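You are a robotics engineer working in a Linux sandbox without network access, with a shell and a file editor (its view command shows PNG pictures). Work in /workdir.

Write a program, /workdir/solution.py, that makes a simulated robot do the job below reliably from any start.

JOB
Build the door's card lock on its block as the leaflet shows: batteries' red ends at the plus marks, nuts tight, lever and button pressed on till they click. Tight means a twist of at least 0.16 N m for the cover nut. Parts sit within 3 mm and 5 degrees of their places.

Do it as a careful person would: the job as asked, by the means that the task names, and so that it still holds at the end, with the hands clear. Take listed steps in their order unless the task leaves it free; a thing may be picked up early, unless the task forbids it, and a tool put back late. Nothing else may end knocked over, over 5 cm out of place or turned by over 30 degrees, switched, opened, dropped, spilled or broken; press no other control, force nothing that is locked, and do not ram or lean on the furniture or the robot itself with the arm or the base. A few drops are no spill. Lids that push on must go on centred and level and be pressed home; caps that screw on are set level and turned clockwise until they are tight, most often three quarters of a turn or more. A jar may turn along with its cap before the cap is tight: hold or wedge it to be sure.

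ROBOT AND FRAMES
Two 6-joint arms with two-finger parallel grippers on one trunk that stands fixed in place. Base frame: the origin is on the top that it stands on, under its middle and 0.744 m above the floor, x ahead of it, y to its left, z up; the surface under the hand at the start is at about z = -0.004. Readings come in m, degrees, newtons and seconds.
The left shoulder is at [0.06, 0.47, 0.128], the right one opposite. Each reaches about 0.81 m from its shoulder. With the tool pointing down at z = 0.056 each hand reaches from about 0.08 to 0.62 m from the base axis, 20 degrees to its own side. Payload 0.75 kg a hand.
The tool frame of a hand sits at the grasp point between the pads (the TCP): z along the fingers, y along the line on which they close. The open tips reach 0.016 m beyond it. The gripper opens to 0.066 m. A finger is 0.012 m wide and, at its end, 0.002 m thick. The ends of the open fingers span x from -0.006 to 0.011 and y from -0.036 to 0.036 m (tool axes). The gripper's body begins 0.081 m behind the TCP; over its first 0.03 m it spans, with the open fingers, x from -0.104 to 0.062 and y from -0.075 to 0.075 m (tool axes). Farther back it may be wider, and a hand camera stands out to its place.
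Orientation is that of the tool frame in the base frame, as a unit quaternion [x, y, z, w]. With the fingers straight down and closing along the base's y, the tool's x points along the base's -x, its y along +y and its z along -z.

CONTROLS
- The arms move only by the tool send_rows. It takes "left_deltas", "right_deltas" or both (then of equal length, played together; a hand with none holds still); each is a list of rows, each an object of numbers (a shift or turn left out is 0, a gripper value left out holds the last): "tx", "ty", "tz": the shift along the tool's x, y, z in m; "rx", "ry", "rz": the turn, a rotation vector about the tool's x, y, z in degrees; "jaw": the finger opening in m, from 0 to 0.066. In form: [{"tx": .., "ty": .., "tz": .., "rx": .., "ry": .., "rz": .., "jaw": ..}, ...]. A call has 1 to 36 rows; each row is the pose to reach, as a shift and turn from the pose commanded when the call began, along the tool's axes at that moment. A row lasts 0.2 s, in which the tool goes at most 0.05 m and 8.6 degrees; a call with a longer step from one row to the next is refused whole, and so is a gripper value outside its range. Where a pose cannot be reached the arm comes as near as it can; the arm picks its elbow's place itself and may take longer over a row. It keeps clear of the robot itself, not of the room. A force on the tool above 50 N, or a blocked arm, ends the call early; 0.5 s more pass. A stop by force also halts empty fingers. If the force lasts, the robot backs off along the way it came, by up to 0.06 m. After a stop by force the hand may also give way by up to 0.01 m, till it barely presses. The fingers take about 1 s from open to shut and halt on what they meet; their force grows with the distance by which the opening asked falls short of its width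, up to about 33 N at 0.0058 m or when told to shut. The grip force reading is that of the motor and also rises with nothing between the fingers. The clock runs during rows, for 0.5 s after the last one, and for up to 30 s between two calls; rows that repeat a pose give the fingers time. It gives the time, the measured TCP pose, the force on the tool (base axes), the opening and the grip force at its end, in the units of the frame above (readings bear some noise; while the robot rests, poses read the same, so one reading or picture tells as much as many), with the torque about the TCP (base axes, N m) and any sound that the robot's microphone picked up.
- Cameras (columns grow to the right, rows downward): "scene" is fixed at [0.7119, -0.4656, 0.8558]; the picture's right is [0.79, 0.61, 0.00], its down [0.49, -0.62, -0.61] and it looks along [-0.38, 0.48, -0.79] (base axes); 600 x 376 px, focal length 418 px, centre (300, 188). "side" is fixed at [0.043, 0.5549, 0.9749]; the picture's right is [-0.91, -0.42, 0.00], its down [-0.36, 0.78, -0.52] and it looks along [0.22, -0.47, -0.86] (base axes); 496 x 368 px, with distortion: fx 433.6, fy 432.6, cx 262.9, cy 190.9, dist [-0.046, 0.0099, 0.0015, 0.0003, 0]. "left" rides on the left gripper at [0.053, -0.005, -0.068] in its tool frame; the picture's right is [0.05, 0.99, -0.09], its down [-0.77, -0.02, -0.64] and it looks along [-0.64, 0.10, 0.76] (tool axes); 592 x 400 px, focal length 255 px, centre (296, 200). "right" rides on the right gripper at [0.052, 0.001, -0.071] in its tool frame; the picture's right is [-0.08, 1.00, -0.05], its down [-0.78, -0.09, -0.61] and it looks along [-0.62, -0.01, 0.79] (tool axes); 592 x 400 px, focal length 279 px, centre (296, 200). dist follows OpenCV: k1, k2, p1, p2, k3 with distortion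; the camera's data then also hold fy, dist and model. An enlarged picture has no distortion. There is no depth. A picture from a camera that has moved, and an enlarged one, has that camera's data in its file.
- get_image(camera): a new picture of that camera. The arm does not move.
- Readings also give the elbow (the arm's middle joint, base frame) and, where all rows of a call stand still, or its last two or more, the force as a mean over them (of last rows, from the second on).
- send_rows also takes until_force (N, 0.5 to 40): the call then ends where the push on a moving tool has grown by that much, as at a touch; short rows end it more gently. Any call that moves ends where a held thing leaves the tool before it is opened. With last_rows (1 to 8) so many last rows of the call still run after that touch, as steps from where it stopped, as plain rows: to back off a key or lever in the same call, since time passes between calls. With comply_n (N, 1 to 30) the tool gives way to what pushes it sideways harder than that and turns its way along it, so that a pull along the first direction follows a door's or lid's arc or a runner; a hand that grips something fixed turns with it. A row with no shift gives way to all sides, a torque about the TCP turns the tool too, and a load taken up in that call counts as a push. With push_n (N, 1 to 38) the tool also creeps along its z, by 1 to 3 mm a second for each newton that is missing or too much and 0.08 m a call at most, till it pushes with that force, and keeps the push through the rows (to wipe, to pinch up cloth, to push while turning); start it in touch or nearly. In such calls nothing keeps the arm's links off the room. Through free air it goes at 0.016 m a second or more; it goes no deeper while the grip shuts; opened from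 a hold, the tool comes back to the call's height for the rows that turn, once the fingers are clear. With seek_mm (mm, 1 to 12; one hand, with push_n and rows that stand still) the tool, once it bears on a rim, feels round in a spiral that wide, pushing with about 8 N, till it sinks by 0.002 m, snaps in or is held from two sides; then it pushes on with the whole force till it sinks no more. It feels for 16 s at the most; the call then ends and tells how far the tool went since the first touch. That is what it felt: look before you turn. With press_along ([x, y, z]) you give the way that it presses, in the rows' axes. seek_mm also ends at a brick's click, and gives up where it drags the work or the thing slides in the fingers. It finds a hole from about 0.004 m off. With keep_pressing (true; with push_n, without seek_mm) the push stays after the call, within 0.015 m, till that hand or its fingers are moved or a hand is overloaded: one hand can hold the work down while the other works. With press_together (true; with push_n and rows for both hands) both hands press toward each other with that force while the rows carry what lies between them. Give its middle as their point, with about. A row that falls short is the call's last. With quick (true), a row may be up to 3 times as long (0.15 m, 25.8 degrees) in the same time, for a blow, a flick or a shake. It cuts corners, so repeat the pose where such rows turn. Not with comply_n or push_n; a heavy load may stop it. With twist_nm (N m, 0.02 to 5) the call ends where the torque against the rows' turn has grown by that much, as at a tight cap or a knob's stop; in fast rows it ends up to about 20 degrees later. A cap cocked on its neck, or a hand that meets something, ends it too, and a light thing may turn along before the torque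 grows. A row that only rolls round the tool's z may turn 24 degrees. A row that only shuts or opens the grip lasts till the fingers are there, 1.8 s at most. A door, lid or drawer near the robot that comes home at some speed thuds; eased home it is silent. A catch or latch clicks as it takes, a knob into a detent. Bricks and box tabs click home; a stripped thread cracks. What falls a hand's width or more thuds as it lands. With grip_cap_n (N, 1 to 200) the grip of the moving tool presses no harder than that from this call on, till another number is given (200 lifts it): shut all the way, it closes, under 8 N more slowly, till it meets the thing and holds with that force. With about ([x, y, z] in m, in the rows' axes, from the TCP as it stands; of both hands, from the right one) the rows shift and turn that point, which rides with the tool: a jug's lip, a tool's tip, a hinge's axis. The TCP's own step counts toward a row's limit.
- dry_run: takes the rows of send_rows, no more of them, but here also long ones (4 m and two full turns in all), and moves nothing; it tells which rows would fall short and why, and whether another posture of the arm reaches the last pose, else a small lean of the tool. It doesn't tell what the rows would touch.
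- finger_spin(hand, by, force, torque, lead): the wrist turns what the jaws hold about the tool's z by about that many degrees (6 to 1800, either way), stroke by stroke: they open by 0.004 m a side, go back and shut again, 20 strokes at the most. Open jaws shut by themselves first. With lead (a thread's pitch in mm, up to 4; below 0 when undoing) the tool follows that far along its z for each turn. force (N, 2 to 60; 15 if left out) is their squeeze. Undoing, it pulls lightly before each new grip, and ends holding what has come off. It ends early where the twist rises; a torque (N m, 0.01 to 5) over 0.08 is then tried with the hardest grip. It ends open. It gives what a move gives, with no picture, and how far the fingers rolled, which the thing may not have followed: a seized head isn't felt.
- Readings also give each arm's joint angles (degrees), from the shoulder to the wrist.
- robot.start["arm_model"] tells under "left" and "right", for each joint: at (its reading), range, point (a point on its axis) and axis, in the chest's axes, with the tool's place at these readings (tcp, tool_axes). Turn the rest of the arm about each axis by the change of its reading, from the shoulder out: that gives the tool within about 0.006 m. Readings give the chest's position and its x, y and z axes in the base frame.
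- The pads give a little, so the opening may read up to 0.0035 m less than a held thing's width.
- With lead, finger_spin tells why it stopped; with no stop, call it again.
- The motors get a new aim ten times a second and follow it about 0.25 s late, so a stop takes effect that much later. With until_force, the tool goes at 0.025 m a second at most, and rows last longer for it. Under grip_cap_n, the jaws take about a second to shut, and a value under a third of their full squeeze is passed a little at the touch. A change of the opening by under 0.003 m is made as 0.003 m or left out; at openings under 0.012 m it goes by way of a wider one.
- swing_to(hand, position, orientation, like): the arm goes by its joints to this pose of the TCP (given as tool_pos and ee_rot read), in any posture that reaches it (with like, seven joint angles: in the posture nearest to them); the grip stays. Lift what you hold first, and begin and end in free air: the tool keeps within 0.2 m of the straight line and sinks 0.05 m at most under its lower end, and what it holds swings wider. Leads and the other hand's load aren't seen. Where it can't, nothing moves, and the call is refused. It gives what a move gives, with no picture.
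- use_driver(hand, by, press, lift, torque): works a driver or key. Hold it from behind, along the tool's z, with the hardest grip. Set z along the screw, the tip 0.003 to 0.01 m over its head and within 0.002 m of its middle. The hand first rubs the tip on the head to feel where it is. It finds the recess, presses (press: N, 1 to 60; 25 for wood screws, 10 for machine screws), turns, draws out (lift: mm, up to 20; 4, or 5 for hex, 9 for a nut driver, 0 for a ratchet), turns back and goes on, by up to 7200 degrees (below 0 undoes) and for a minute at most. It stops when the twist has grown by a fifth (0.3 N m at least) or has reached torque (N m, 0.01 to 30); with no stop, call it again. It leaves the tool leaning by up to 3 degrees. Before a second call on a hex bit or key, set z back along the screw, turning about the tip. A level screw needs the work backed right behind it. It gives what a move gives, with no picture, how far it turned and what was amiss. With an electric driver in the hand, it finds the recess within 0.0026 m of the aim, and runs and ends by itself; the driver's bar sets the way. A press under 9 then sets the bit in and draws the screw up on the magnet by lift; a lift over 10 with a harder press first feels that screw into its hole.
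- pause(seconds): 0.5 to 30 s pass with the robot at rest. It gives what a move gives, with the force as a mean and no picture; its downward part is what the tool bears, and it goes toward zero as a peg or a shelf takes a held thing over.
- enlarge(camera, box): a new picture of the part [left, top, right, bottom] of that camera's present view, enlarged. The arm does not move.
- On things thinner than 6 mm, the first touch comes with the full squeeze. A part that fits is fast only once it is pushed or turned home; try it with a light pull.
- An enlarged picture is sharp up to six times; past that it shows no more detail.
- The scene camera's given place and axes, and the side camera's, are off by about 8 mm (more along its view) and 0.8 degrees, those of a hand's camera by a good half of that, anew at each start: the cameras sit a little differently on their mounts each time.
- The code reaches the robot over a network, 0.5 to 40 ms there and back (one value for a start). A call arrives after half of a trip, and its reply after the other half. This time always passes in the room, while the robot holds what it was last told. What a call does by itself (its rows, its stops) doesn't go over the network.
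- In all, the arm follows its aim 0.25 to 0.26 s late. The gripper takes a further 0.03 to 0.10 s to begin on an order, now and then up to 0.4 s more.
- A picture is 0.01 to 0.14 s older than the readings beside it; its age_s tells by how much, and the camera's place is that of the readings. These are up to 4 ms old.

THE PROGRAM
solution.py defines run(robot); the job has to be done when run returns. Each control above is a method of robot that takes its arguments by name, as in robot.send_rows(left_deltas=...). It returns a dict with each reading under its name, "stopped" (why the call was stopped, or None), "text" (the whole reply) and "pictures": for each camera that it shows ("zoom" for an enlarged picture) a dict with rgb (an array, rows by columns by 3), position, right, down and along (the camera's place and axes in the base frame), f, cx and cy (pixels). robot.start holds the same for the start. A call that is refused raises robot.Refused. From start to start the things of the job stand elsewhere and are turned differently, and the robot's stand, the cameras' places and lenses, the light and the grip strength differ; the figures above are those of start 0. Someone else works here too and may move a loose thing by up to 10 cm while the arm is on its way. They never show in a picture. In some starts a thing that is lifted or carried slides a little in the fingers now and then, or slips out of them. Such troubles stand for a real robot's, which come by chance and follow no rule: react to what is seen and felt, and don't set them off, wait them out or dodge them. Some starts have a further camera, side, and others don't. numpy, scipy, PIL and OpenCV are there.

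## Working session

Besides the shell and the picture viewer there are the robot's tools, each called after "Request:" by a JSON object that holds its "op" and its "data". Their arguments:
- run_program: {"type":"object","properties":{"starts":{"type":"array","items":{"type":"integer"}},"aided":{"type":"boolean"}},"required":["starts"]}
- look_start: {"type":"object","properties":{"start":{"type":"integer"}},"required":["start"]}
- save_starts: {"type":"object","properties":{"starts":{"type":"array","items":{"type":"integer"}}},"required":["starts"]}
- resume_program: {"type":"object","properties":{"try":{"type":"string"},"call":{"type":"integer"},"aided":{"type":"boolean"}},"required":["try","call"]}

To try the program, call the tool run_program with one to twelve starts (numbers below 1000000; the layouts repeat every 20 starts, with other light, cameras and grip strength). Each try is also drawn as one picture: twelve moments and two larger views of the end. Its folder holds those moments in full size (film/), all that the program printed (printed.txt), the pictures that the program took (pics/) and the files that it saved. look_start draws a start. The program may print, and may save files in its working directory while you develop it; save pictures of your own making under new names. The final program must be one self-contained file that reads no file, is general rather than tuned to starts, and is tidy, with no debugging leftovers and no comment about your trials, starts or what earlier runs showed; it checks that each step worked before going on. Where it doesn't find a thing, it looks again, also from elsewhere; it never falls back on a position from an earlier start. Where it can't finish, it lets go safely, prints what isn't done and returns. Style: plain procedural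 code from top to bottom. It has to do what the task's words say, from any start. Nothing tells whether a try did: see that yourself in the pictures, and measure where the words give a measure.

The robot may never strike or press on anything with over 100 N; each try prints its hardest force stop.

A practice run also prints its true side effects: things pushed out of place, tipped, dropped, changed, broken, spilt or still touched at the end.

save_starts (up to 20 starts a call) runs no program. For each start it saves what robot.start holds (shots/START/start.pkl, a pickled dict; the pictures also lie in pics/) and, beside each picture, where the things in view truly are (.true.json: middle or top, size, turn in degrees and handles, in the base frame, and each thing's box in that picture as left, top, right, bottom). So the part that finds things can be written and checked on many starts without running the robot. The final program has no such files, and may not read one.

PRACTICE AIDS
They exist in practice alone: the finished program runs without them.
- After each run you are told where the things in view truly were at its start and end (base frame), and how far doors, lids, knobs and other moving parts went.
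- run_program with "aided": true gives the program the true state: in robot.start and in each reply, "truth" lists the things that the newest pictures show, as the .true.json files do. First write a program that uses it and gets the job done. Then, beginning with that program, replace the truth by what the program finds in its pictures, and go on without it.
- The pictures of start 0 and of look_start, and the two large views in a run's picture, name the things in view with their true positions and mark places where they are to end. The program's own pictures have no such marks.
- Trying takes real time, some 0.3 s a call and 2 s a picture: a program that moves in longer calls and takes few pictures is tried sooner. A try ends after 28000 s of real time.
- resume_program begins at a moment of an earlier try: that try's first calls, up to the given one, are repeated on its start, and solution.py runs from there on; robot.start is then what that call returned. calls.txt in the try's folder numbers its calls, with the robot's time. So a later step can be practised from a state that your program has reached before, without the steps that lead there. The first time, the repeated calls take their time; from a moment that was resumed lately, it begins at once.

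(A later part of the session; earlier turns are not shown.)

View /workdir/v/a.png

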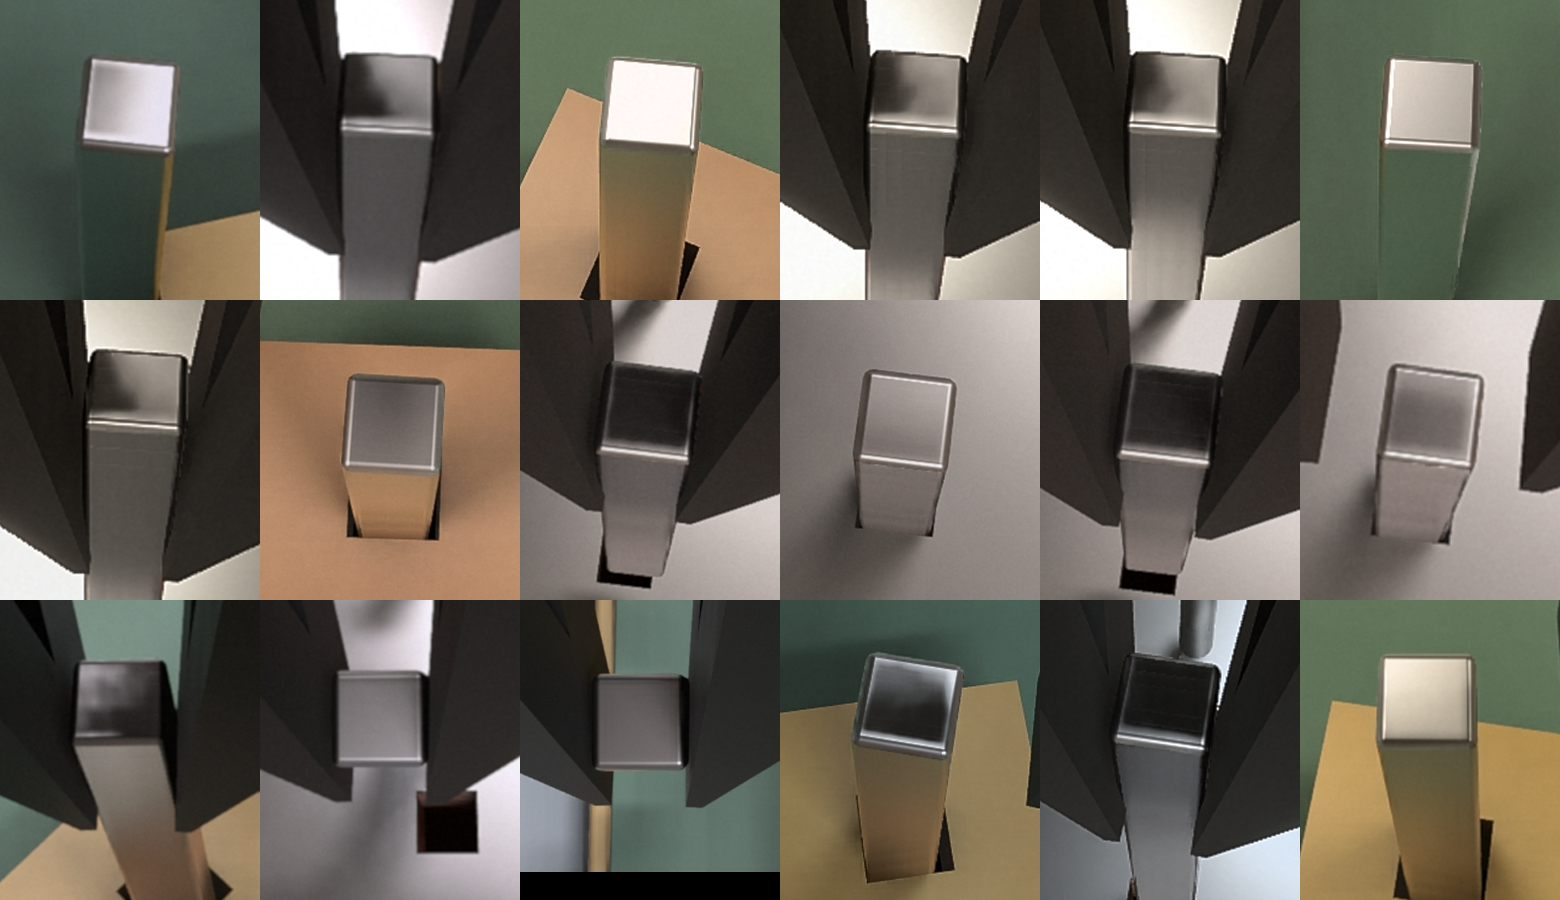

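```bash
cd /workdir && wc -l src/*.py && cat src/i_work.py
```

```text
   75 src/a_geom.py
  183 src/b_shape.py
  205 src/c_fit.py
  180 src/d_parts.py
  251 src/e_arm.py
   78 src/f_look.py
  212 src/g_plan.py
  250 src/h_find.py
  379 src/i_work.py
   86 src/j_start.py
 1899 total

# ---------------------------------------------------------------- taking and putting parts

def lose(item, pose):
    item['pose'], item['step'], item['last seen'] = None, None, middle_of(item['kind'], pose)


def pick(work, item, goal):
    """Takes a part up with the hand and hold that suit its goal.  Gives that arm, and where it is to put the part."""
    for _ in range(4):
        arm, grip, hold, stop = plan_move(work, item, goal)
        before = item['pose']
        take_turn(work, arm)
        arm['jaw'] = min(grip['width'] + APPROACH_GAP, OPEN)
        travel(work, arm, lifted(before @ hold, PICK_RISE))
        if not measure(work, arm, item):
            lose(item, item['pose'])
            raise Trouble(f"the {item['kind']} is not where it was")
        change = gap(before @ hold, item['pose'] @ hold)
        if np.linalg.norm(change[:3]) < 10 * MM and np.linalg.norm(change[3:]) < np.radians(8):
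            break
    else:
        raise Trouble(f"the {item['kind']} can't be made out")
    top = carry(item['pose'], body_of(item)['points'])[:, 2].max() - carry(item['pose'] @ hold, (0, 0, FINGER_TIP))[2]
    glide(arm, lifted(item['pose'] @ hold, top + 8 * MM))
    before = item['pose']
    if not measure(work, arm, item) or np.linalg.norm(gap(before @ hold, item['pose'] @ hold)[:3]) > 4 * MM:
        raise Trouble(f"the {item['kind']} has moved")
    settle(arm, item['pose'] @ hold, 1.0 * MM, 0.006)
    set_jaw(arm, 0)
    in_hand, pinch = inverse(tool_at(arm)) @ item['pose'], carry(inverse(hold), grip['at'])
    in_hand = shift(0, -carry(in_hand, grip['at'])[1], 0) @ in_hand
    arm['held'] = {'item': item, 'pose': in_hand, 'pinch': pinch, 'width': grip['width']}
    check_grip(arm)
    arm['load'] = PARTS[item['kind']].get('weight', 0)
    glide(arm, lifted(tool_at(arm), 12 * MM), 0.005, free=False)
    glide(arm, lifted(tool_at(arm), PICK_RISE - 12 * MM))
    measure_held(arm, held_picture(arm))
    return arm, stop


def check_grip(arm):
    if not -4.5 * MM < arm['opening'] - arm['held']['width'] < 2.5 * MM:
        raise Trouble(f"the {arm['held']['item']['kind']} is not in the fingers as it should be")


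def held_picture(arm, also=()):
    """A picture of the part in the fingers, and of some further points."""
    points = carry(tool_at(arm) @ arm['held']['pose'], body_of(arm['held']['item'])['points'])
    return snap(arm, np.vstack([around(points, 8 * MM), *also]))


def measure_held(arm, picture):
    """Updates the pose of the part in the fingers from a picture."""
    check_grip(arm)
    held, eye, screens = arm['held'], inverse(arm['mount']), [finger_screen(arm)]
    body, expected = body_of(held['item']), eye @ held['pose']
    closing, pinch = eye[:3, 1], carry(eye, held['pinch']) - expected[:3, 3]
    steady = fit([picture], body, expected, screens, 2.2 * MM + 0.02 * body['radius'], stiffness(1.0, 0.5, 0.8, 1.2, closing, pinch))[:2]
    slid = fit_widely(picture, body, expected, screens, 4 * MM, stiffness(7, 0.6, 12, 1.5, closing, pinch), 16)
    seen, share = slid if slid[1] > 1.1 * steady[1] + 0.02 else steady
    if share < 0.25:
        raise Trouble(f"the {held['item']['kind']} can't be made out in the fingers")
    held['pose'] = arm['mount'] @ seen


def lock_shape(work):
    """The block with the parts that are on it so far, in the block's frame."""
    back = inverse(work['block'])
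    return joined([(BLOCK, np.eye(4))] + [(body_of(item), back @ item['pose']) for item in work['items'] if item['step']])


def measure_lock(work, arm, picture, spread):
    """Trims the arm's reckoning, which may be off by about spread (mm), so that it agrees with a picture of the lock.

    Says whether the lock was made out."""
    screens, lock, camera = [finger_screen(arm)], lock_shape(work), camera_at(arm)
    if arm['held']:
        screens.append((body_of(arm['held']['item']), inverse(arm['mount']) @ arm['held']['pose'], 1.5 * MM))
    expected, tool = inverse(camera) @ work['block'], inverse(arm['mount'])[:3, 3]
    prior = stiffness(spread, spread, 0.2 * spread, 0.15 * spread, camera[2, :3], tool - expected[:3, 3])
    seen, share, _ = fit([picture], lock, expected, screens, (1 + spread) * MM, prior)
    if spread > 1:
        below = expected @ shift(carry(inverse(expected), tool) * (1, 1, 0))
        turned = [below @ turn(EZ, yaw) @ inverse(below) @ expected for yaw in np.arange(-6, 7, 1.5)]
        pushed = [fit([picture], lock, pose, screens, 2.5 * MM, prior) for _, pose in search(picture, lock, turned, below, 20 * MM, MM, screens)]
        seen, share, _ = max([(seen, share, 0.07), *((pose, part, 0) for pose, part, _ in pushed)], key=lambda f: f[1] + f[2])
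    if share > 0.3:
        arm['trim'] = work['block'] @ inverse(seen) @ inverse(camera) @ arm['trim']
    return share > 0.3


def follow_block(work, arm):
    """Where the trim is too large to be the arm's error, takes it that the block has been pushed."""
    back, here = inverse(arm['trim']), tool_at(arm)[:3, 3]
    push = shift((carry(back, here) - here) * (1, 1, 0) + here) @ turn(EZ, heading(back[:3, 0])) @ shift(-here)
    if np.linalg.norm(carry(push, here) - here) > 3 * MM or abs(heading(push[:3, 0])) > 1:
        work['block'], arm['trim'] = push @ work['block'], push @ arm['trim']
        for item in work['items']:
            if item['step']:
                item['pose'] = push @ item['pose']


def goal_of(work, step):
    """Where a step's part belongs, given how the part that carries it has come to sit."""
    pose = work['block'] @ step['seat']
    for item in work['items']:
        if item['step'] and item['kind'] == step.get('on'):
            meant = work['block'] @ item['step']['seat']
            pose = nearest_turn(item['kind'], item['pose'], meant) @ inverse(meant) @ pose
    return dict(step, pose=shift(0, 0, step.get('short', 0)) @ pose)


def let_go(work, arm, rise):
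    """Opens the fingers a little and takes the hand up."""
    held = arm['held']
    held['item']['pose'], arm['held'], arm['load'] = tool_at(arm) @ held['pose'], None, 0
    set_jaw(arm, held['width'] + RELEASE_GAP)
    glide(arm, lifted(tool_at(arm), 14 * MM), 0.005, free=False)
    glide(arm, lifted(tool_at(arm), rise - 14 * MM))


def seat_for_held(work, arm, goal):
    held = arm['held']
    cost, seat = best_seat(work, arm, held['item'], goal, inverse(held['pose']), held['width'])
    if cost == np.inf:
        raise Trouble(f"the {held['item']['kind']} can't be put in as it is held")
    return seat


def put_down(work, arm, stop):
    """Stands the held part on a free spot."""
    held, seat = arm['held'], seat_for_held(work, arm, stop)
    travel(work, arm, lifted(seat @ inverse(held['pose']), stop['hover']))
    with contextlib.suppress(Trouble):
        measure_held(arm, held_picture(arm))
    glide(arm, lifted(seat @ inverse(held['pose']), 6 * MM))
    glide(arm, lifted(seat @ inverse(held['pose']), -1.5 * MM), 0.003, free=False)
    relax(arm)
    let_go(work, arm, PICK_RISE)
    item = held['item']
    item['pose'], item['measured'] = rested(work, item['kind'], seat @ lean(EZ, seat[2, :3])), 0


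def over_seat(arm, seat, height):
    """The tool's pose that has the held part at a height over its seat."""
    pose = arm['held']['pose']
    if PARTS[arm['held']['item']['kind']]['period'] == 0:
        pose = nearest_turn(arm['held']['item']['kind'], pose, inverse(tool_at(arm)) @ seat)
    return seat @ shift(0, 0, height) @ inverse(pose)


def offset_from(arm, seat):
    """Where the held part's foot is in its seat's frame."""
    return (inverse(seat) @ tool_at(arm) @ arm['held']['pose'])[:3, 3]


def look_at_seat(work, arm, seat, spread):
    picture = held_picture(arm, [around(seat[:3, 3], 35 * MM)])
    measure_held(arm, picture)
    return measure_lock(work, arm, picture, spread)


def come_over(work, arm, goal, seat):
    """Takes the held part over its seat, with the arm's reckoning trimmed there or, if the part hides the lock, beside it."""
    for aside in (0, 50, 80)[goal.get('first_view', 0):]:
        travel(work, arm, shift(goal['hover'] * EZ - aside * MM * work['block'][:3, 1]) @ seat @ inverse(arm['held']['pose']))
        if look_at_seat(work, arm, seat, 3):
            if aside:
                glide(arm, over_seat(arm, seat, goal['hover']))
            return
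    raise Trouble("the lock can't be made out")


def enter(work, arm, seat, entry, above, bite):
    """Lines the held part up by eye from above the height at which it meets a pin or hole, and lowers it past that height."""
    for _ in range(4):
        glide(arm, over_seat(arm, seat, entry + above))
        look_at_seat(work, arm, seat, 0.6)
        for height in (0.6 * above, 0.3 * above):
            glide(arm, over_seat(arm, seat, entry + height), 0.004)
        glide(arm, over_seat(arm, seat, entry - bite - 3.5 * MM), 0.003, free=False)
        check_grip(arm)
        if offset_from(arm, seat)[2] < entry - bite:
            return
    raise Trouble(f"the {arm['held']['item']['kind']} won't go into its place")


def insert(work, arm, goal):
    """Brings the held part over its place and lowers it till it sits."""
    seat, arm['clicked'] = seat_for_held(work, arm, goal), False
    come_over(work, arm, goal, seat)
    enter(work, arm, seat, goal['entry'], 8 * MM, goal.get('bite', 3.5 * MM))
    if 'then' in goal:
        enter(work, arm, seat, goal['then'], 4 * MM, 9 * MM)
    if goal['kind'] != 'nut':
        glide(arm, over_seat(arm, seat, 0), 0.006, free=False)
        bear_down(arm, over_seat(arm, seat, 0), (3, 10, 18, 26), -10 * MM if goal.get('clicks') else 1.2 * MM)
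    return seat


def bear_down(arm, goal, forces, within):
    """Presses harder and harder, till something clicks or the tool is within so much of a pose's height, and eases off."""
    def push(force):
        return press(arm, shift(0, 0, min(gap(goal, tool_at(arm))[2], 0)) @ goal, force + arm['load'])['stopped']

    for force in forces:
        if push(force) or arm['clicked'] or np.linalg.norm(arm['force']) > 39 or gap(goal, tool_at(arm))[2] < within:
            break
    if arm['clicked']:
        send(arm, [{'tz': 0}] * 15)
        push(4)
    else:
        relax(arm)


def tamp(work, arm, item, within):
    """Presses a part that is on the lock home with the nearly shut fingertips."""
    top, options = PARTS[item['kind']]['top'], []
    things = obstacles(work, [other for other in work['items'] if other['kind'] in (item['kind'], 'holder')])
    spot = np.r_[carry(item['pose'], top['at'])[:2], carry(work['block'] @ item['step']['seat'], top['at'])[2]]
    for yaw in top['yaws']:
        for tilt in range(-24, 25, 8):
            goal = shift(spot) @ turn(EZ, heading(item['pose'][:3, 0]) + yaw) @ turn(EY, tilt) @ DOWN
            goal = goal @ shift(5 * MM * np.sign(tilt) - PAD_MIDDLE, 0, -FINGER_TIP)
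            effort = strain(arm, goal, 35 * MM) + np.abs(joints_for(arm, goal) - arm['q']).max() / 200
            options.append((effort, functools.partial(squeeze, goal, 3 * MM, things), goal))
    goal = cheapest(options)[1]
    if goal is None:
        raise Trouble(f"the {item['kind']} can't be pressed")
    set_jaw(arm, 3 * MM)
    travel(work, arm, shift(0, 0, 25 * MM) @ goal)
    measure_lock(work, arm, snap(arm, around(item['pose'][:3, 3], 60 * MM)), 2)
    settle(arm, shift(0, 0, 12 * MM) @ goal, 1.2 * MM)
    glide(arm, shift(0, 0, 1 * MM) @ goal, 0.004, free=False)
    bear_down(arm, goal, (8, 16, 23, 29, 34, 38), within)
    glide(arm, shift(0, 0, 12 * MM) @ goal, 0.005, free=False)
    arm['jaw'] = OPEN
    glide(arm, lifted(goal, 35 * MM))


def stroke(arm, centre, free_run, running):
    """Grips a nut and turns it about its axis as far as the wrist goes: freely for so many degrees, then in steps till it is tight.

    running collects the twists read while it runs easily.  Gives the most twist that it took beyond those."""
    set_jaw(arm, 0)
    start, end = shift(-centre) @ tool_at(arm), 158 - arm['sense'] * arm['q'][5]

    def swivel(a, b, **options):
        poses = [shift(centre - EZ * NUT_PITCH * by / 360) @ turn(EZ, -by) @ start for by in ramp(a, b, 7)]
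        return follow(arm, [joints_for(arm, pose) for pose in poses], free=False, **options)['stopped']

    turned, rises = np.clip(free_run, 0, end), [0]
    stopped = turned > 0 and swivel(0, turned, twist_nm=0.18)
    while not stopped and turned < end and rises[-1] < TWIST_AIM:
        by = np.clip((TWIST_AIM - rises[-1]) / 0.016, 2.5, 12 if turned else 3)
        stopped, turned = swivel(turned, turned + by), turned + by
        rise = twist_on(arm, 0) - np.median(running)
        rises.append(twist_on(arm, 3) - np.median(running) if rise > 0.07 else rise)
        if rises[-1] > 0.08:
            end = min(end, turned + 20)
        else:
            running.append(twist_on(arm, 0))
    return max(rises)


def reach_back(work, arm, item):
    """Opens the fingers from a nut, winds the wrist back and sets them round the nut where it is now seen."""
    grip = PARTS['nut']['grips'][0]
    set_jaw(arm, grip['width'] + 18 * MM)
    if arm['lost']:
        regain_track(arm)
    roll(arm, -165 - arm['sense'] * arm['q'][5])
    camera = camera_at(arm)
    picture = snap(arm, around(middle_of('nut', item['pose']), 25 * MM))
    seen, share, _ = fit([picture], body_of(item), inverse(camera) @ item['pose'], [finger_screen(arm)], 3 * MM,
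                         stiffness(3, 1, 10, 0.3, camera[2, :3]))
    if share < 0.35:
        raise Trouble('the nut is not on its stud')
    item['pose'] = frame(item['pose'][:3, :3], (camera @ seen)[:3, 3])
    hold = hold_pose(grip, heading(-tool_at(arm)[:3, 0]), 0)
    settle(arm, shift(item['pose'][:3, 3] + 1 * MM * EZ) @ hold, 1.0 * MM)
    relax(arm)


def tighten(work, arm, seat):
    """Screws the held nut down its stud till it is tight, and takes the hand off it."""
    item, running, twists = arm['held']['item'], [0.04, 0.06], []
    item['pose'], arm['held'] = seat @ shift(offset_from(arm, seat)), None
    for _ in range(13):
        height = item['pose'][2, 3] - seat[2, 3]
        twists.append(stroke(arm, item['pose'][:3, 3], (height - 0.7 * MM) / NUT_PITCH * 360, running))
        if twists[-1] >= TWIST_AIM or sum(twist > TWIST_LEAST for twist in twists) == 3:
            set_jaw(arm, OPEN)
            glide(arm, lifted(tool_at(arm), 40 * MM), 0.008, free=False)
            return
        item['pose'] = shift(0, 0, -min(height, 0.8 * NUT_PITCH)) @ item['pose']
        reach_back(work, arm, item)
    raise Trouble("the nut won't get tight")


def check_seated(work, arm, item, seat):
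    """Measures a part that was put into the lock at a seat (block frame).  Gives how high over that it is."""
    kind, body, step = item['kind'], body_of(item), item['step']
    picture, item['step'] = snap(arm, around(carry(item['pose'], body['points']), 25 * MM)), None
    measure_lock(work, arm, picture, 1.5)
    follow_block(work, arm)
    camera, seat = camera_at(arm), work['block'] @ seat
    screens, eye, up = screens_for(work, arm, seat[:3, 3], [item]), inverse(camera), camera[2, :3]
    home = fit([picture], body, eye @ seat, screens, 2 * MM, stiffness(0.6, 0.4, 4, 0.7, up))[:2]
    amiss = [shift(0, 0, z * MM) for z in (2, 6, 10)] + [turn(EX, by) for by in step.get('droops', ())]
    other = max((fit_widely(picture, body, eye @ seat @ off, screens, 2 * MM, stiffness(1.2, 3, 6, 4, up)) for off in amiss), key=lambda f: f[1])
    seen = other[0] if other[1] > 1.12 * home[1] + 0.03 else home[0]
    item['measured'] = support(picture, body, seen, screens) * (0.4 + 0.6 * paint_share(picture, kind, seen))
    if item['measured'] < 0.5 * SURE[kind]:
        lose(item, seat)
        raise Trouble(f'the {kind} is not where it was put')
    item['pose'] = squared(kind, camera @ seen)
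    off = gap(seat, nearest_turn(kind, item['pose'], seat))
    height, slack = off[2], (2.5 if 'top' in PARTS[kind] else 1)
    if np.linalg.norm(off[:3] / (1, 1, slack)) > 2.6 * MM * slack ** 0.5 or np.linalg.norm(off[3:]) > np.radians(4.5 * slack):
        raise Trouble(f'the {kind} does not sit as it should')
    item['step'] = step
    return height + np.linalg.norm(off[3:5]) * 10 * MM


def next_part(work, step):
    """The part to use for a step: the one that it was begun with, or else a loose one, which is sought if need be."""
    items = [item for item in work['items'] if item['kind'] == step['kind'] and (item['step'] is None or item['step'] is step)]
    lost = next((item for item in items if item['pose'] is None), None)
    if lost:
        find_parts(work, lost['last seen'])
    item = min(items, key=lambda item: (item['step'] is None, item['pose'] is None))
    if item['pose'] is None:
        raise Trouble(f"no {step['kind']} was found")
    return item


def do_step(work, step):
    """Fits one part, and makes sure that it sits."""
    item = next_part(work, step)
    goal, item['step'] = goal_of(work, step), None
    for _ in range(5):
        arm, stop = pick(work, item, goal)
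        if stop is goal:
            break
        put_down(work, arm, stop)
    else:
        raise Trouble(f"the {item['kind']} can't be brought to its place")
    seat = insert(work, arm, goal)
    if step['kind'] == 'nut':
        tighten(work, arm, seat)
    else:
        let_go(work, arm, max(goal['hover'], 40 * MM))
    item['pose'], item['step'] = shift(0, 0, -step.get('short', 0)) @ seat, step
    seat = inverse(work['block']) @ item['pose']
    for presses in range(4):
        height = check_seated(work, arm, item, seat)
        if arm['clicked'] if step.get('clicks') else step['kind'] != 'battery' or presses and height < 1.8 * MM:
            return
        tamp(work, arm, item, -5 * MM if step.get('clicks') or presses else 0.5 * MM)
    raise Trouble(f"the {item['kind']} won't go home")


def clear_hand(work, arm):
    """After trouble, stands what the hand still holds on a free spot and takes the hand up."""
    held = arm['held']
    if held and arm['opening'] > 4 * MM and (tool_at(arm) @ held['pose'])[2, 3] > held['item']['pose'][2, 3] + 6 * MM:
        rise(arm, 45 * MM)
        for spot in free_spots(work, held['item']) + [held['item']['pose']]:
            stop = {'pose': spot, 'hover': 30 * MM}
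            if best_seat(work, arm, held['item'], stop, inverse(held['pose']), held['width'])[0] < np.inf:
                return put_down(work, arm, stop)
    if held:
        lose(held['item'], tool_at(arm) @ held['pose'])
        arm['held'], arm['load'] = None, 0
    if tool_at(arm)[2, 3] < work['block'][2, 3] + 0.09:
        set_jaw(arm, arm['opening'] + (10 * MM if arm['jaw'] < arm['opening'] - 2 * MM else 0))
        rise(arm, 45 * MM)
```

```bash
cd /workdir && cat src/e_arm.py src/j_start.py src/f_look.py
```

```text
# ---------------------------------------------------------------- the arms

UPPER_ARM, FOREARM, HAND_LENGTH, ELBOW_SET = np.hypot(0.06, 0.3), 0.3, 0.1997, np.degrees(np.arctan2(0.06, 0.3))
JOINT_LOW, JOINT_HIGH = np.array([-170, -100, 8, -170, 8, -171]), np.array([170, 67, 174, 170, 122, 171])
LEAST_REVERSAL = np.array([0.04, 0.15, 0.15, 0.12, 0.12, 0.2])
JOINT_STIFFNESS = np.array([3.4, 3.5, 3.5, 1.4, 2.0, 1.0])  # N m per degree
DOWN = turn(EY, 180)
OPEN = 0.066


class Trouble(Exception):
    """A step went wrong in a way that calls for a fresh look and another attempt."""


def spin(axis, degrees):
    c, s = np.cos(np.radians(degrees)), np.sin(np.radians(degrees))
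    return np.array([[c, -s, 0], [s, c, 0], [0, 0, 1]] if axis == 'z' else [[c, 0, s], [0, 1, 0], [-s, 0, c]])


def forward(arm, q):
    """The tool's pose that the robot reckons from six joint angles."""
    waist = spin('z', arm['sense'] * q[0])
    forearm = waist @ spin('y', q[1] + q[2])
    tool = forearm @ spin('z', arm['sense'] * q[3]) @ spin('y', q[4]) @ spin('z', arm['sense'] * q[5])
    upper = waist @ spin('y', q[1] + ELBOW_SET)
    return frame(tool, arm['shoulder'] + upper[:, 2] * UPPER_ARM + forearm[:, 2] * FOREARM + tool[:, 2] * HAND_LENGTH)


def backward(arm, T):
    """The joint angles for a reckoned pose, elbow up; beyond reach, those of the stretched arm."""
    wrist = T[:3, 3] - T[:3, 2] * HAND_LENGTH - arm['shoulder']
    far, waist = np.linalg.norm(wrist), heading(wrist)
    line_of_sight = np.degrees(np.arccos(wrist[2] / far))
    upper, lower = (np.degrees(np.arccos(np.clip((a * a + far * far - b * b) / (2 * a * far), -1, 1)))
                    for a, b in ((UPPER_ARM, FOREARM), (FOREARM, UPPER_ARM)))
    rest = (spin('z', waist) @ spin('y', line_of_sight + lower)).T @ T[:3, :3]
    return np.array([arm['sense'] * waist, line_of_sight - upper - ELBOW_SET, upper + lower + ELBOW_SET,
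                     arm['sense'] * heading(rest[:2, 2]), np.degrees(np.arccos(np.clip(rest[2, 2], -1, 1))),
                     arm['sense'] * heading((-rest[2, 0], rest[2, 1]))])


def tool_at(arm, q=None):
    """Where the tool truly is at these joint readings (by default the present ones)."""
    return arm['trim'] @ shift(arm['base']) @ forward(arm, (arm['q'] if q is None else q) + arm['offsets'])


def joints_for(arm, T):
    return backward(arm, shift(-arm['base']) @ inverse(arm['trim']) @ T) - arm['offsets']


def joint_room(q):
    """How many degrees the joints are from their limits; a nearly stretched elbow counts as one."""
    return min((q - JOINT_LOW).min(), (JOINT_HIGH - q).min(), q[2] - 32)


def give(arm, q, force):
    """By how many degrees each joint gives way to a downward force on the tool."""
    heights = np.array([forward(arm, q + 0.1 * step)[2, 3] for step in np.eye(6)])
    return -force * (heights - forward(arm, q)[2, 3]) / np.radians(0.1) / JOINT_STIFFNESS


def softness(arm, q):
    """By how many degrees each joint sags under the arm and its load, and by how many its friction holds it back."""
    forearm = np.sin(np.radians(q[1] + q[2]))
    tool = forward(arm, q * (0, 1, 1, 1, 1, 1))[0, 2]
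    elbow_load = FOREARM * forearm + 0.08 * tool
    shoulder_load = elbow_load + 1.3 * UPPER_ARM * np.sin(np.radians(q[1] + ELBOW_SET))
    sag = np.array([0, 2.1 * shoulder_load, 1.4 * elbow_load, 0, 0, 0]) + (give(arm, q, arm['load']) if arm['load'] else 0)
    return sag, np.array([0.12, 0.1 + 0.55 * abs(sag[1]), 0.42, 0.15, 0.25, 0.15])


def new_arm(robot, name):
    start, picture = robot.start, robot.start['pictures'][name]
    side = 1 if name == 'left' else -1
    arm = {'robot': robot, 'name': name, 'side': side, 'sense': -side, 'shoulder': np.array([0.06, 0.47 * side, 0.128]),
           'offsets': np.zeros(6), 'base': np.zeros(3), 'trim': np.eye(4), 'held': None, 'load': 0, 'clicked': False, 'jaw': OPEN,
           'lens': {key: picture[key] for key in ('f', 'cx', 'cy')}, 'size': np.array(picture['rgb'].shape[1::-1]),
           'lag': np.zeros((6, 2)), 'doubt': np.tile(np.diag([0.3, 0.1]) ** 2, (6, 1, 1)), 'way': np.zeros(6)}
    read(arm, start)
    axes = Rotation.from_matrix(np.column_stack([picture['right'], picture['down'], picture['along']])).as_matrix()
    arm['mount'] = inverse(forward(arm, arm['q'])) @ frame(axes, picture['position'])
    lose_track(arm)
    return arm


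def read(arm, reply):
    name = arm['name']
    rough = forward(arm, np.delete(reply[name + '_joint angles'], 2))
    arm['q'] = backward(arm, frame(rough[:3, :3], reply[name + '_tool_pos']))
    arm['opening'], arm['force'], arm['torque'] = reply[name + '_opening'], np.array(reply[name + '_force']), reply[name + '_wrist_torque']
    for sound in re.findall('snap|click|pop', ' '.join(re.findall('heard:.*', reply['text']))):
        arm['clicked'] = sound != 'pop'
    return reply


def aim_for(arm, q, way):
    """The command that brings the joints to q when they come to it in these directions."""
    sag, friction = softness(arm, q)
    return q - sag - arm['lag'][:, 0] + way * (friction + arm['lag'][:, 1])


def lose_track(arm):
    """After the robot has changed its own command, reckons that command from the readings."""
    arm['command'] = aim_for(arm, arm['q'], arm['way'])
    arm['lost'] = True


def regain_track(arm):
    """In free air, gives the robot its command afresh, so that rows count from a known pose again."""
    arm['way'] = np.zeros(6)
    arm['command'] = aim_for(arm, arm['q'], arm['way'])
    pose = forward(arm, arm['command'])
    try:
        read(arm, arm['robot'].swing_to(hand=arm['name'], position=pose[:3, 3].tolist(), like=np.insert(arm['q'], 2, 0).tolist(),
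                                        orientation=Rotation.from_matrix(pose[:3, :3]).as_quat().tolist()))
        arm['lost'] = False
    except arm['robot'].Refused:
        arm['doubt'][:, 0, 0] += 0.3 ** 2


def learn_lag(arm, travel):
    """Updates each moved joint's sag and friction from where it came to rest (a small Kalman filter)."""
    surprise = aim_for(arm, arm['q'], arm['way']) - arm['command']
    for j in np.flatnonzero(travel > 0):
        doubt, seen = arm['doubt'][j], np.array([1, -arm['way'][j]])
        doubt += np.diag([0.03, 0.01]) ** 2 * (1 + min(np.linalg.norm(travel), 60) / 3)
        gain = doubt @ seen / (seen @ doubt @ seen + 0.06 ** 2)
        arm['lag'][j] += gain * surprise[j]
        doubt -= np.outer(gain, seen @ doubt)


def rows_between(start, poses):
    """Rows, as send_rows takes them, from a commanded pose to further ones."""
    steps = [gap(np.eye(4), inverse(start) @ T) for T in poses]
    return [dict(zip(('tx', 'ty', 'tz', 'rx', 'ry', 'rz'), map(float, np.r_[s[:3], np.degrees(s[3:])]))) for s in steps]


def send(arm, rows, **options):
    try:
        return read(arm, arm['robot'].send_rows(**{arm['name'] + '_deltas': rows}, **options))
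    except arm['robot'].Refused as refusal:
        raise Trouble(f'a move was refused ({refusal})')


def drive(arm, aims, **options):
    """Sends joint commands, a row each.  Gives the last reply."""
    for first in range(0, len(aims), 36):
        some = aims[first:first + 36]
        rows = rows_between(forward(arm, arm['command']), [forward(arm, aim) for aim in some])
        reply = send(arm, [dict(row, jaw=arm['jaw']) for row in rows], **options)
        arm['command'] = some[-1]
        if reply['stopped']:
            lose_track(arm)
            break
    return reply


def ramp(start, end, pace=0.7):
    return list(np.linspace(start, end, 2 + int(np.abs(end - start).max() / pace))[1:])


def follow(arm, path, free=True, **options):
    """Takes the joints through a list of readings, a row each, making up for their sag and friction.

    free says that nothing is touched on the way."""
    q, command, aims = arm['q'], arm['command'], []
    travel = np.abs(np.array(path) - q).max(0)
    stirred = travel > np.where((path[-1] - q) * arm['way'] < 0, LEAST_REVERSAL, 0.04)
    for goal in path:
        arm['way'] = np.where(stirred & (np.abs(goal - q) > 1e-3), np.sign(goal - q), arm['way'])
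        aims = aims or ramp(command, np.where(stirred, aim_for(arm, q, arm['way']), command))
        aims.append(np.where(stirred, aim_for(arm, goal, arm['way']), command))
        q = goal
    reply = drive(arm, aims + aims[-1:], **options)
    if free and not reply['stopped']:
        learn_lag(arm, travel * stirred)
    return reply


def press(arm, goal, force):
    """Aims for a pose, and so far beyond it with each joint that the tool bears straight down with about this force."""
    q = joints_for(arm, goal)
    beyond = give(arm, q, force)
    arm['way'] = np.sign(np.round(q + beyond - arm['q'], 1))
    aim = aim_for(arm, q, arm['way']) + beyond
    return drive(arm, ramp(arm['command'], aim, 0.5) + [aim] * 2)


def relax(arm):
    """Takes all push off the tool, leaving it where it is."""
    arm['way'] = np.zeros(6)
    return drive(arm, ramp(arm['command'], aim_for(arm, arm['q'], arm['way']), 1.0))


def eased(count):
    """Shares of a way, one for each row, that start and end gently."""
    steps = np.minimum(np.minimum(np.arange(count) + 1, 0.6 * np.arange(count, 0, -1)), 2)
    return np.cumsum(steps) / steps.sum()


def straight(arm, goal, pace=0.012):
    """Joint readings along the straight line to a pose, at about pace metres a row."""
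    start = tool_at(arm)
    step = gap(start, goal)
    count = int(max(np.linalg.norm(step[:3]) / pace, np.degrees(np.linalg.norm(step[3:])) / 4) * 1.2) + 2
    path = [joints_for(arm, nudge(start, step * share)) for share in eased(count)]
    if min(map(joint_room, path)) < min(joint_room(arm['q']), 0) - 3 or np.abs(np.diff([arm['q'], *path], axis=0)).max() > 25:
        raise Trouble('a pose is out of reach')
    return path


def sweep(arm, start, goal):
    """Joint readings evenly from one posture to another."""
    poses = [forward(arm, start + (goal - start) * share) for share in np.linspace(0, 1, 7)]
    steps = np.array([gap(a, b) for a, b in zip(poses, poses[1:])])
    rows = 6 * max(np.linalg.norm(steps[:, :3], axis=1).max() / 0.03, np.degrees(np.linalg.norm(steps[:, 3:], axis=1).max()) / 6.5)
    return [start + (goal - start) * share for share in eased(int(rows) + 3)]


def glide(arm, goal, pace=0.012, free=True):
    return follow(arm, straight(arm, goal, pace), free)


def settle(arm, goal, within, pace=0.008):
    """Glides to a pose through free air, and again while the tool is farther from it than within (m)."""
    for _ in range(4):
        if glide(arm, goal, pace)['stopped']:
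            raise Trouble('the hand met something')
        if np.linalg.norm(gap(tool_at(arm), goal)[:3] * (1, 1, 0.7)) < within:
            return


def set_jaw(arm, opening, force=200):
    arm['jaw'] = float(np.clip(opening, 0, OPEN))
    return send(arm, [{'jaw': arm['jaw']}] * 2, grip_cap_n=force)


def roll(arm, by):
    """Turns the wrist alone, clockwise as seen from behind."""
    reply = send(arm, [{'rz': float(a)} for a in ramp(0, by, 22)])
    arm['command'] = arm['command'] + (0, 0, 0, 0, 0, arm['sense'] * by)
    arm['way'][5] = arm['sense'] * np.sign(by)
    if reply['stopped']:
        lose_track(arm)


def twist_on(arm, count):
    """The twist against a clockwise roll (N m), as a mean of the last reading and so many more."""
    torques = [arm['torque']] + [send(arm, [{'rz': 0}])[arm['name'] + '_wrist_torque'] for _ in range(count)]
    return -np.mean(torques, axis=0) @ forward(arm, arm['q'])[:3, 2]

# ---------------------------------------------------------------- getting to know the arms and the block

def view_pose(arm, spot, yaw, tilt, roll, far):
    """The tool's pose that has a spot at a distance in the part of the camera's view that the fingers leave free."""
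    facing = turn(EZ, yaw) @ turn(EX, roll) @ turn(EY, tilt) @ DOWN
    return shift(spot - carry(facing @ arm['mount'], unit(np.array([0, -0.38, 1])) * far)) @ facing


def study_block(work, arm):
    """Looks at the block from several sides, to find it and the errors in this arm's readings."""
    side, count = arm['side'], 0
    for x, yaw, tilt, roll, far in ((60, -10, -10, 0, 0.29), (60, -70, -20, 0, 0.26), (100, -120, -5, 10, 0.24), (80, -30, -30, -15, 0.24),
                                    (90, 30, 0, -15, 0.24), (70, -40, 0, -20, 0.21), (110, 150, 25, 0, 0.22), (110, -170, 20, 15, 0.22)):
        q = joints_for(arm, view_pose(arm, carry(work['block'], (-side * x * MM, 0, 0)), yaw * side, tilt, roll * side, far))
        if joint_room(q) < 0:
            continue
        follow(arm, sweep(arm, arm['q'], q))
        known = bool(work['views'])
        seen, share, _ = find_block(arm, snap(arm), work['block'], 0.04 if known else 0.13, range(-8, 9, 2) if known else range(-21, 22, 3))
        if share > 0.42:
            if not known:
                pose = camera_at(arm) @ seen
                work['block'] = shift(pose[:3, 3]) @ turn(EZ, heading(pose[:3, 0]))
            work['views'].append((arm, arm['q'], seen))
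            calibrate_arms(work)
            count += 1
    arm['parked'] = False
    if count < 2:
        raise Trouble('the block was not found')


def get_ready(work):
    """Finds each hand camera's true place, the errors of the arms and the block."""
    for arm in work['arms'].values():
        follow(arm, sweep(arm, arm['q'], joints_for(arm, parking_pose(arm))))
        find_mount(arm)
    for arm in work['arms'].values():
        study_block(work, arm)
        work['board'] = work['block']
        park(work, arm)


# ---------------------------------------------------------------- the job

ATTEMPTS = 8


def clear_hands(work):
    for arm in work['arms'].values():
        for _ in range(3):
            with contextlib.suppress(Trouble):
                clear_hand(work, arm)
                break


def see_through(work, step):
    """Does a step, beginning it afresh after each trouble."""
    for attempts_left in range(ATTEMPTS, 0, -1):
        try:
            return do_step(work, step)
        except Trouble as trouble:
            if attempts_left == 1:
                raise
            print(f'Once more: {trouble}.')
            clear_hands(work)


def run(robot):
    about = shift(0.4, 0.03, 0.052) @ turn(EZ, -90)
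    work = {'arms': {name: new_arm(robot, name) for name in ('left', 'right')}, 'views': [], 'block': about, 'board': about,
            'items': [{'kind': step['kind'], 'pose': None, 'step': None, 'measured': 0, 'last seen': None} for step in STEPS]}
    to_do = list(STEPS)
    try:
        get_ready(work)
        find_parts(work)
        while to_do:
            see_through(work, to_do[0])
            to_do.pop(0)
        print('The lock is built.')
    except Trouble as trouble:
        print(f"Stopped because {trouble}.  Not fitted: {', '.join(step['kind'] for step in to_do)}.")
        clear_hands(work)
    for arm in work['arms'].values():
        with contextlib.suppress(Trouble):
            park(work, arm)

# ---------------------------------------------------------------- looking through the hand cameras

def camera_at(arm):
    return tool_at(arm) @ arm['mount']


def snap(arm, points=None, most=6.0):
    """A picture from the hand's camera; given points (base frame), enlarged to the part of the view that holds them."""
    robot, name, size = arm['robot'], arm['name'], arm['size']
    if points is None:
        return prepare(robot.get_image(camera=name)['pictures'][name])
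    lens = {'f': arm['lens']['f'], 'centre': np.array([arm['lens']['cx'], arm['lens']['cy']])}
    at = np.clip(project(lens, carry(inverse(camera_at(arm)), points)), 0, size)
    half = size / 2 * np.clip((np.ptp(at, axis=0) / size).max(), 1 / most, 0.95)
    middle = np.clip((at.min(0) + at.max(0)) / 2, half, size - half)
    return prepare(robot.enlarge(camera=name, box=[float(v) for v in (*(middle - half), *(middle + half))])['pictures']['zoom'])


def side_by_side(left, right):
    """Two adjoining pictures as one, with the brighter one dimmed to match the other."""
    a, b = left[:, -2:].astype(float), right[:, :2].astype(float)
    usable = (np.maximum(a, b) < 245) & (np.minimum(a, b) > 20)
    gain = np.median(a[usable] / b[usable]) if usable.any() else 1
    return np.hstack([left * min(1 / gain, 1), right * min(gain, 1)]).astype(np.uint8)


def panorama(arm):
    """The half of the camera's view that the fingers leave free, at twice the size."""
    width, height = (int(v) // 2 for v in arm['size'])
    left, right = (arm['robot'].enlarge(camera=arm['name'], box=[x, 0, x + width, height])['pictures']['zoom'] for x in (0, width))
    return prepare(dict(left, rgb=side_by_side(left['rgb'], right['rgb'])))


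def around(points, margin):
    """The points, each pushed out by a margin along all three axes."""
    return (np.reshape(points, (-1, 1, 3)) + np.vstack([np.eye(3), -np.eye(3)]) * margin).reshape(-1, 3)


def finger_screen(arm):
    return shape(*finger_pieces(arm['opening'], FINGER)), inverse(arm['mount']), 1.0 * MM


def find_mount(arm):
    """Corrects the camera's given place on the gripper from the look of the fingers."""
    fingers, given = shape(*finger_pieces(arm['opening'], FINGER[:2], (0, 1, 3, 4, 7))), inverse(arm['mount'])
    pictures = [snap(arm, around(carry(tool_at(arm), fingers['points']), 6 * MM), 2.0)]
    facing = frame(np.diag([1, -1, -1]), carry(given, (0, 0, 0.012)))
    tries = search(pictures[0], fingers, [shift(0, 0, d * MM) @ given for d in range(-20, 21, 2)], facing, 0.016, 0.5 * MM, keep=8)
    fits = [fit(pictures, fingers, pose, reach=2 * MM, prior=stiffness(10, 10, 0.4, 0.4), expected=given) for _, pose in tries]
    pose, share, _ = max(fits, key=lambda f: f[1], default=(given, 0, None))
    if share > 0.45:
        arm['mount'] = inverse(pose)
    return share > 0.45


def find_block(arm, picture, guess, radius, yaws):
    """The block's pose in the camera's frame, sought round a guess (base frame), with its share and firmness."""
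    seen, screens = inverse(camera_at(arm)) @ guess, [finger_screen(arm)]
    tries = search(picture, BLOCK, [seen @ turn(EZ, yaw) for yaw in yaws], seen, radius, max(radius / 45, 1.5 * MM), screens, 6)
    fits = [fit([picture], BLOCK, pose, screens, min(12 * MM, radius / 2)) for _, pose in tries]
    return max(fits, key=lambda f: f[1], default=(seen, 0, None))


def calibrate_arms(work):
    """Finds the joints' offsets, the shoulders' shifts and the block's pose that best explain all views of the block."""
    arms, first = list(work['arms'].values()), work['block']

    def misses(x):
        for arm, y in zip(arms, x[:18].reshape(2, 9)):
            arm['offsets'], arm['base'] = y[:6], y[6:] * MM
        work['block'] = nudge(first, np.r_[x[18:21] * MM, 0, 0, np.radians(x[21])])
        steps = np.array([gap(work['block'], tool_at(arm, q) @ arm['mount'] @ seen) for arm, q, seen in work['views']])
        steps = steps / np.r_[[0.7 * MM] * 3, np.radians([0.3, 0.3, 0.15])]
        return np.r_[steps.ravel(), x[:18] / np.tile([0.7, 0.7, 0.7, 2.5, 2.5, 3, 2, 2, 1.5], 2)]

    start = np.r_[np.concatenate([np.r_[arm['offsets'], arm['base'] / MM] for arm in arms]), np.zeros(4)]
    misses(least_squares(misses, start, loss='soft_l1', f_scale=2).x)
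```

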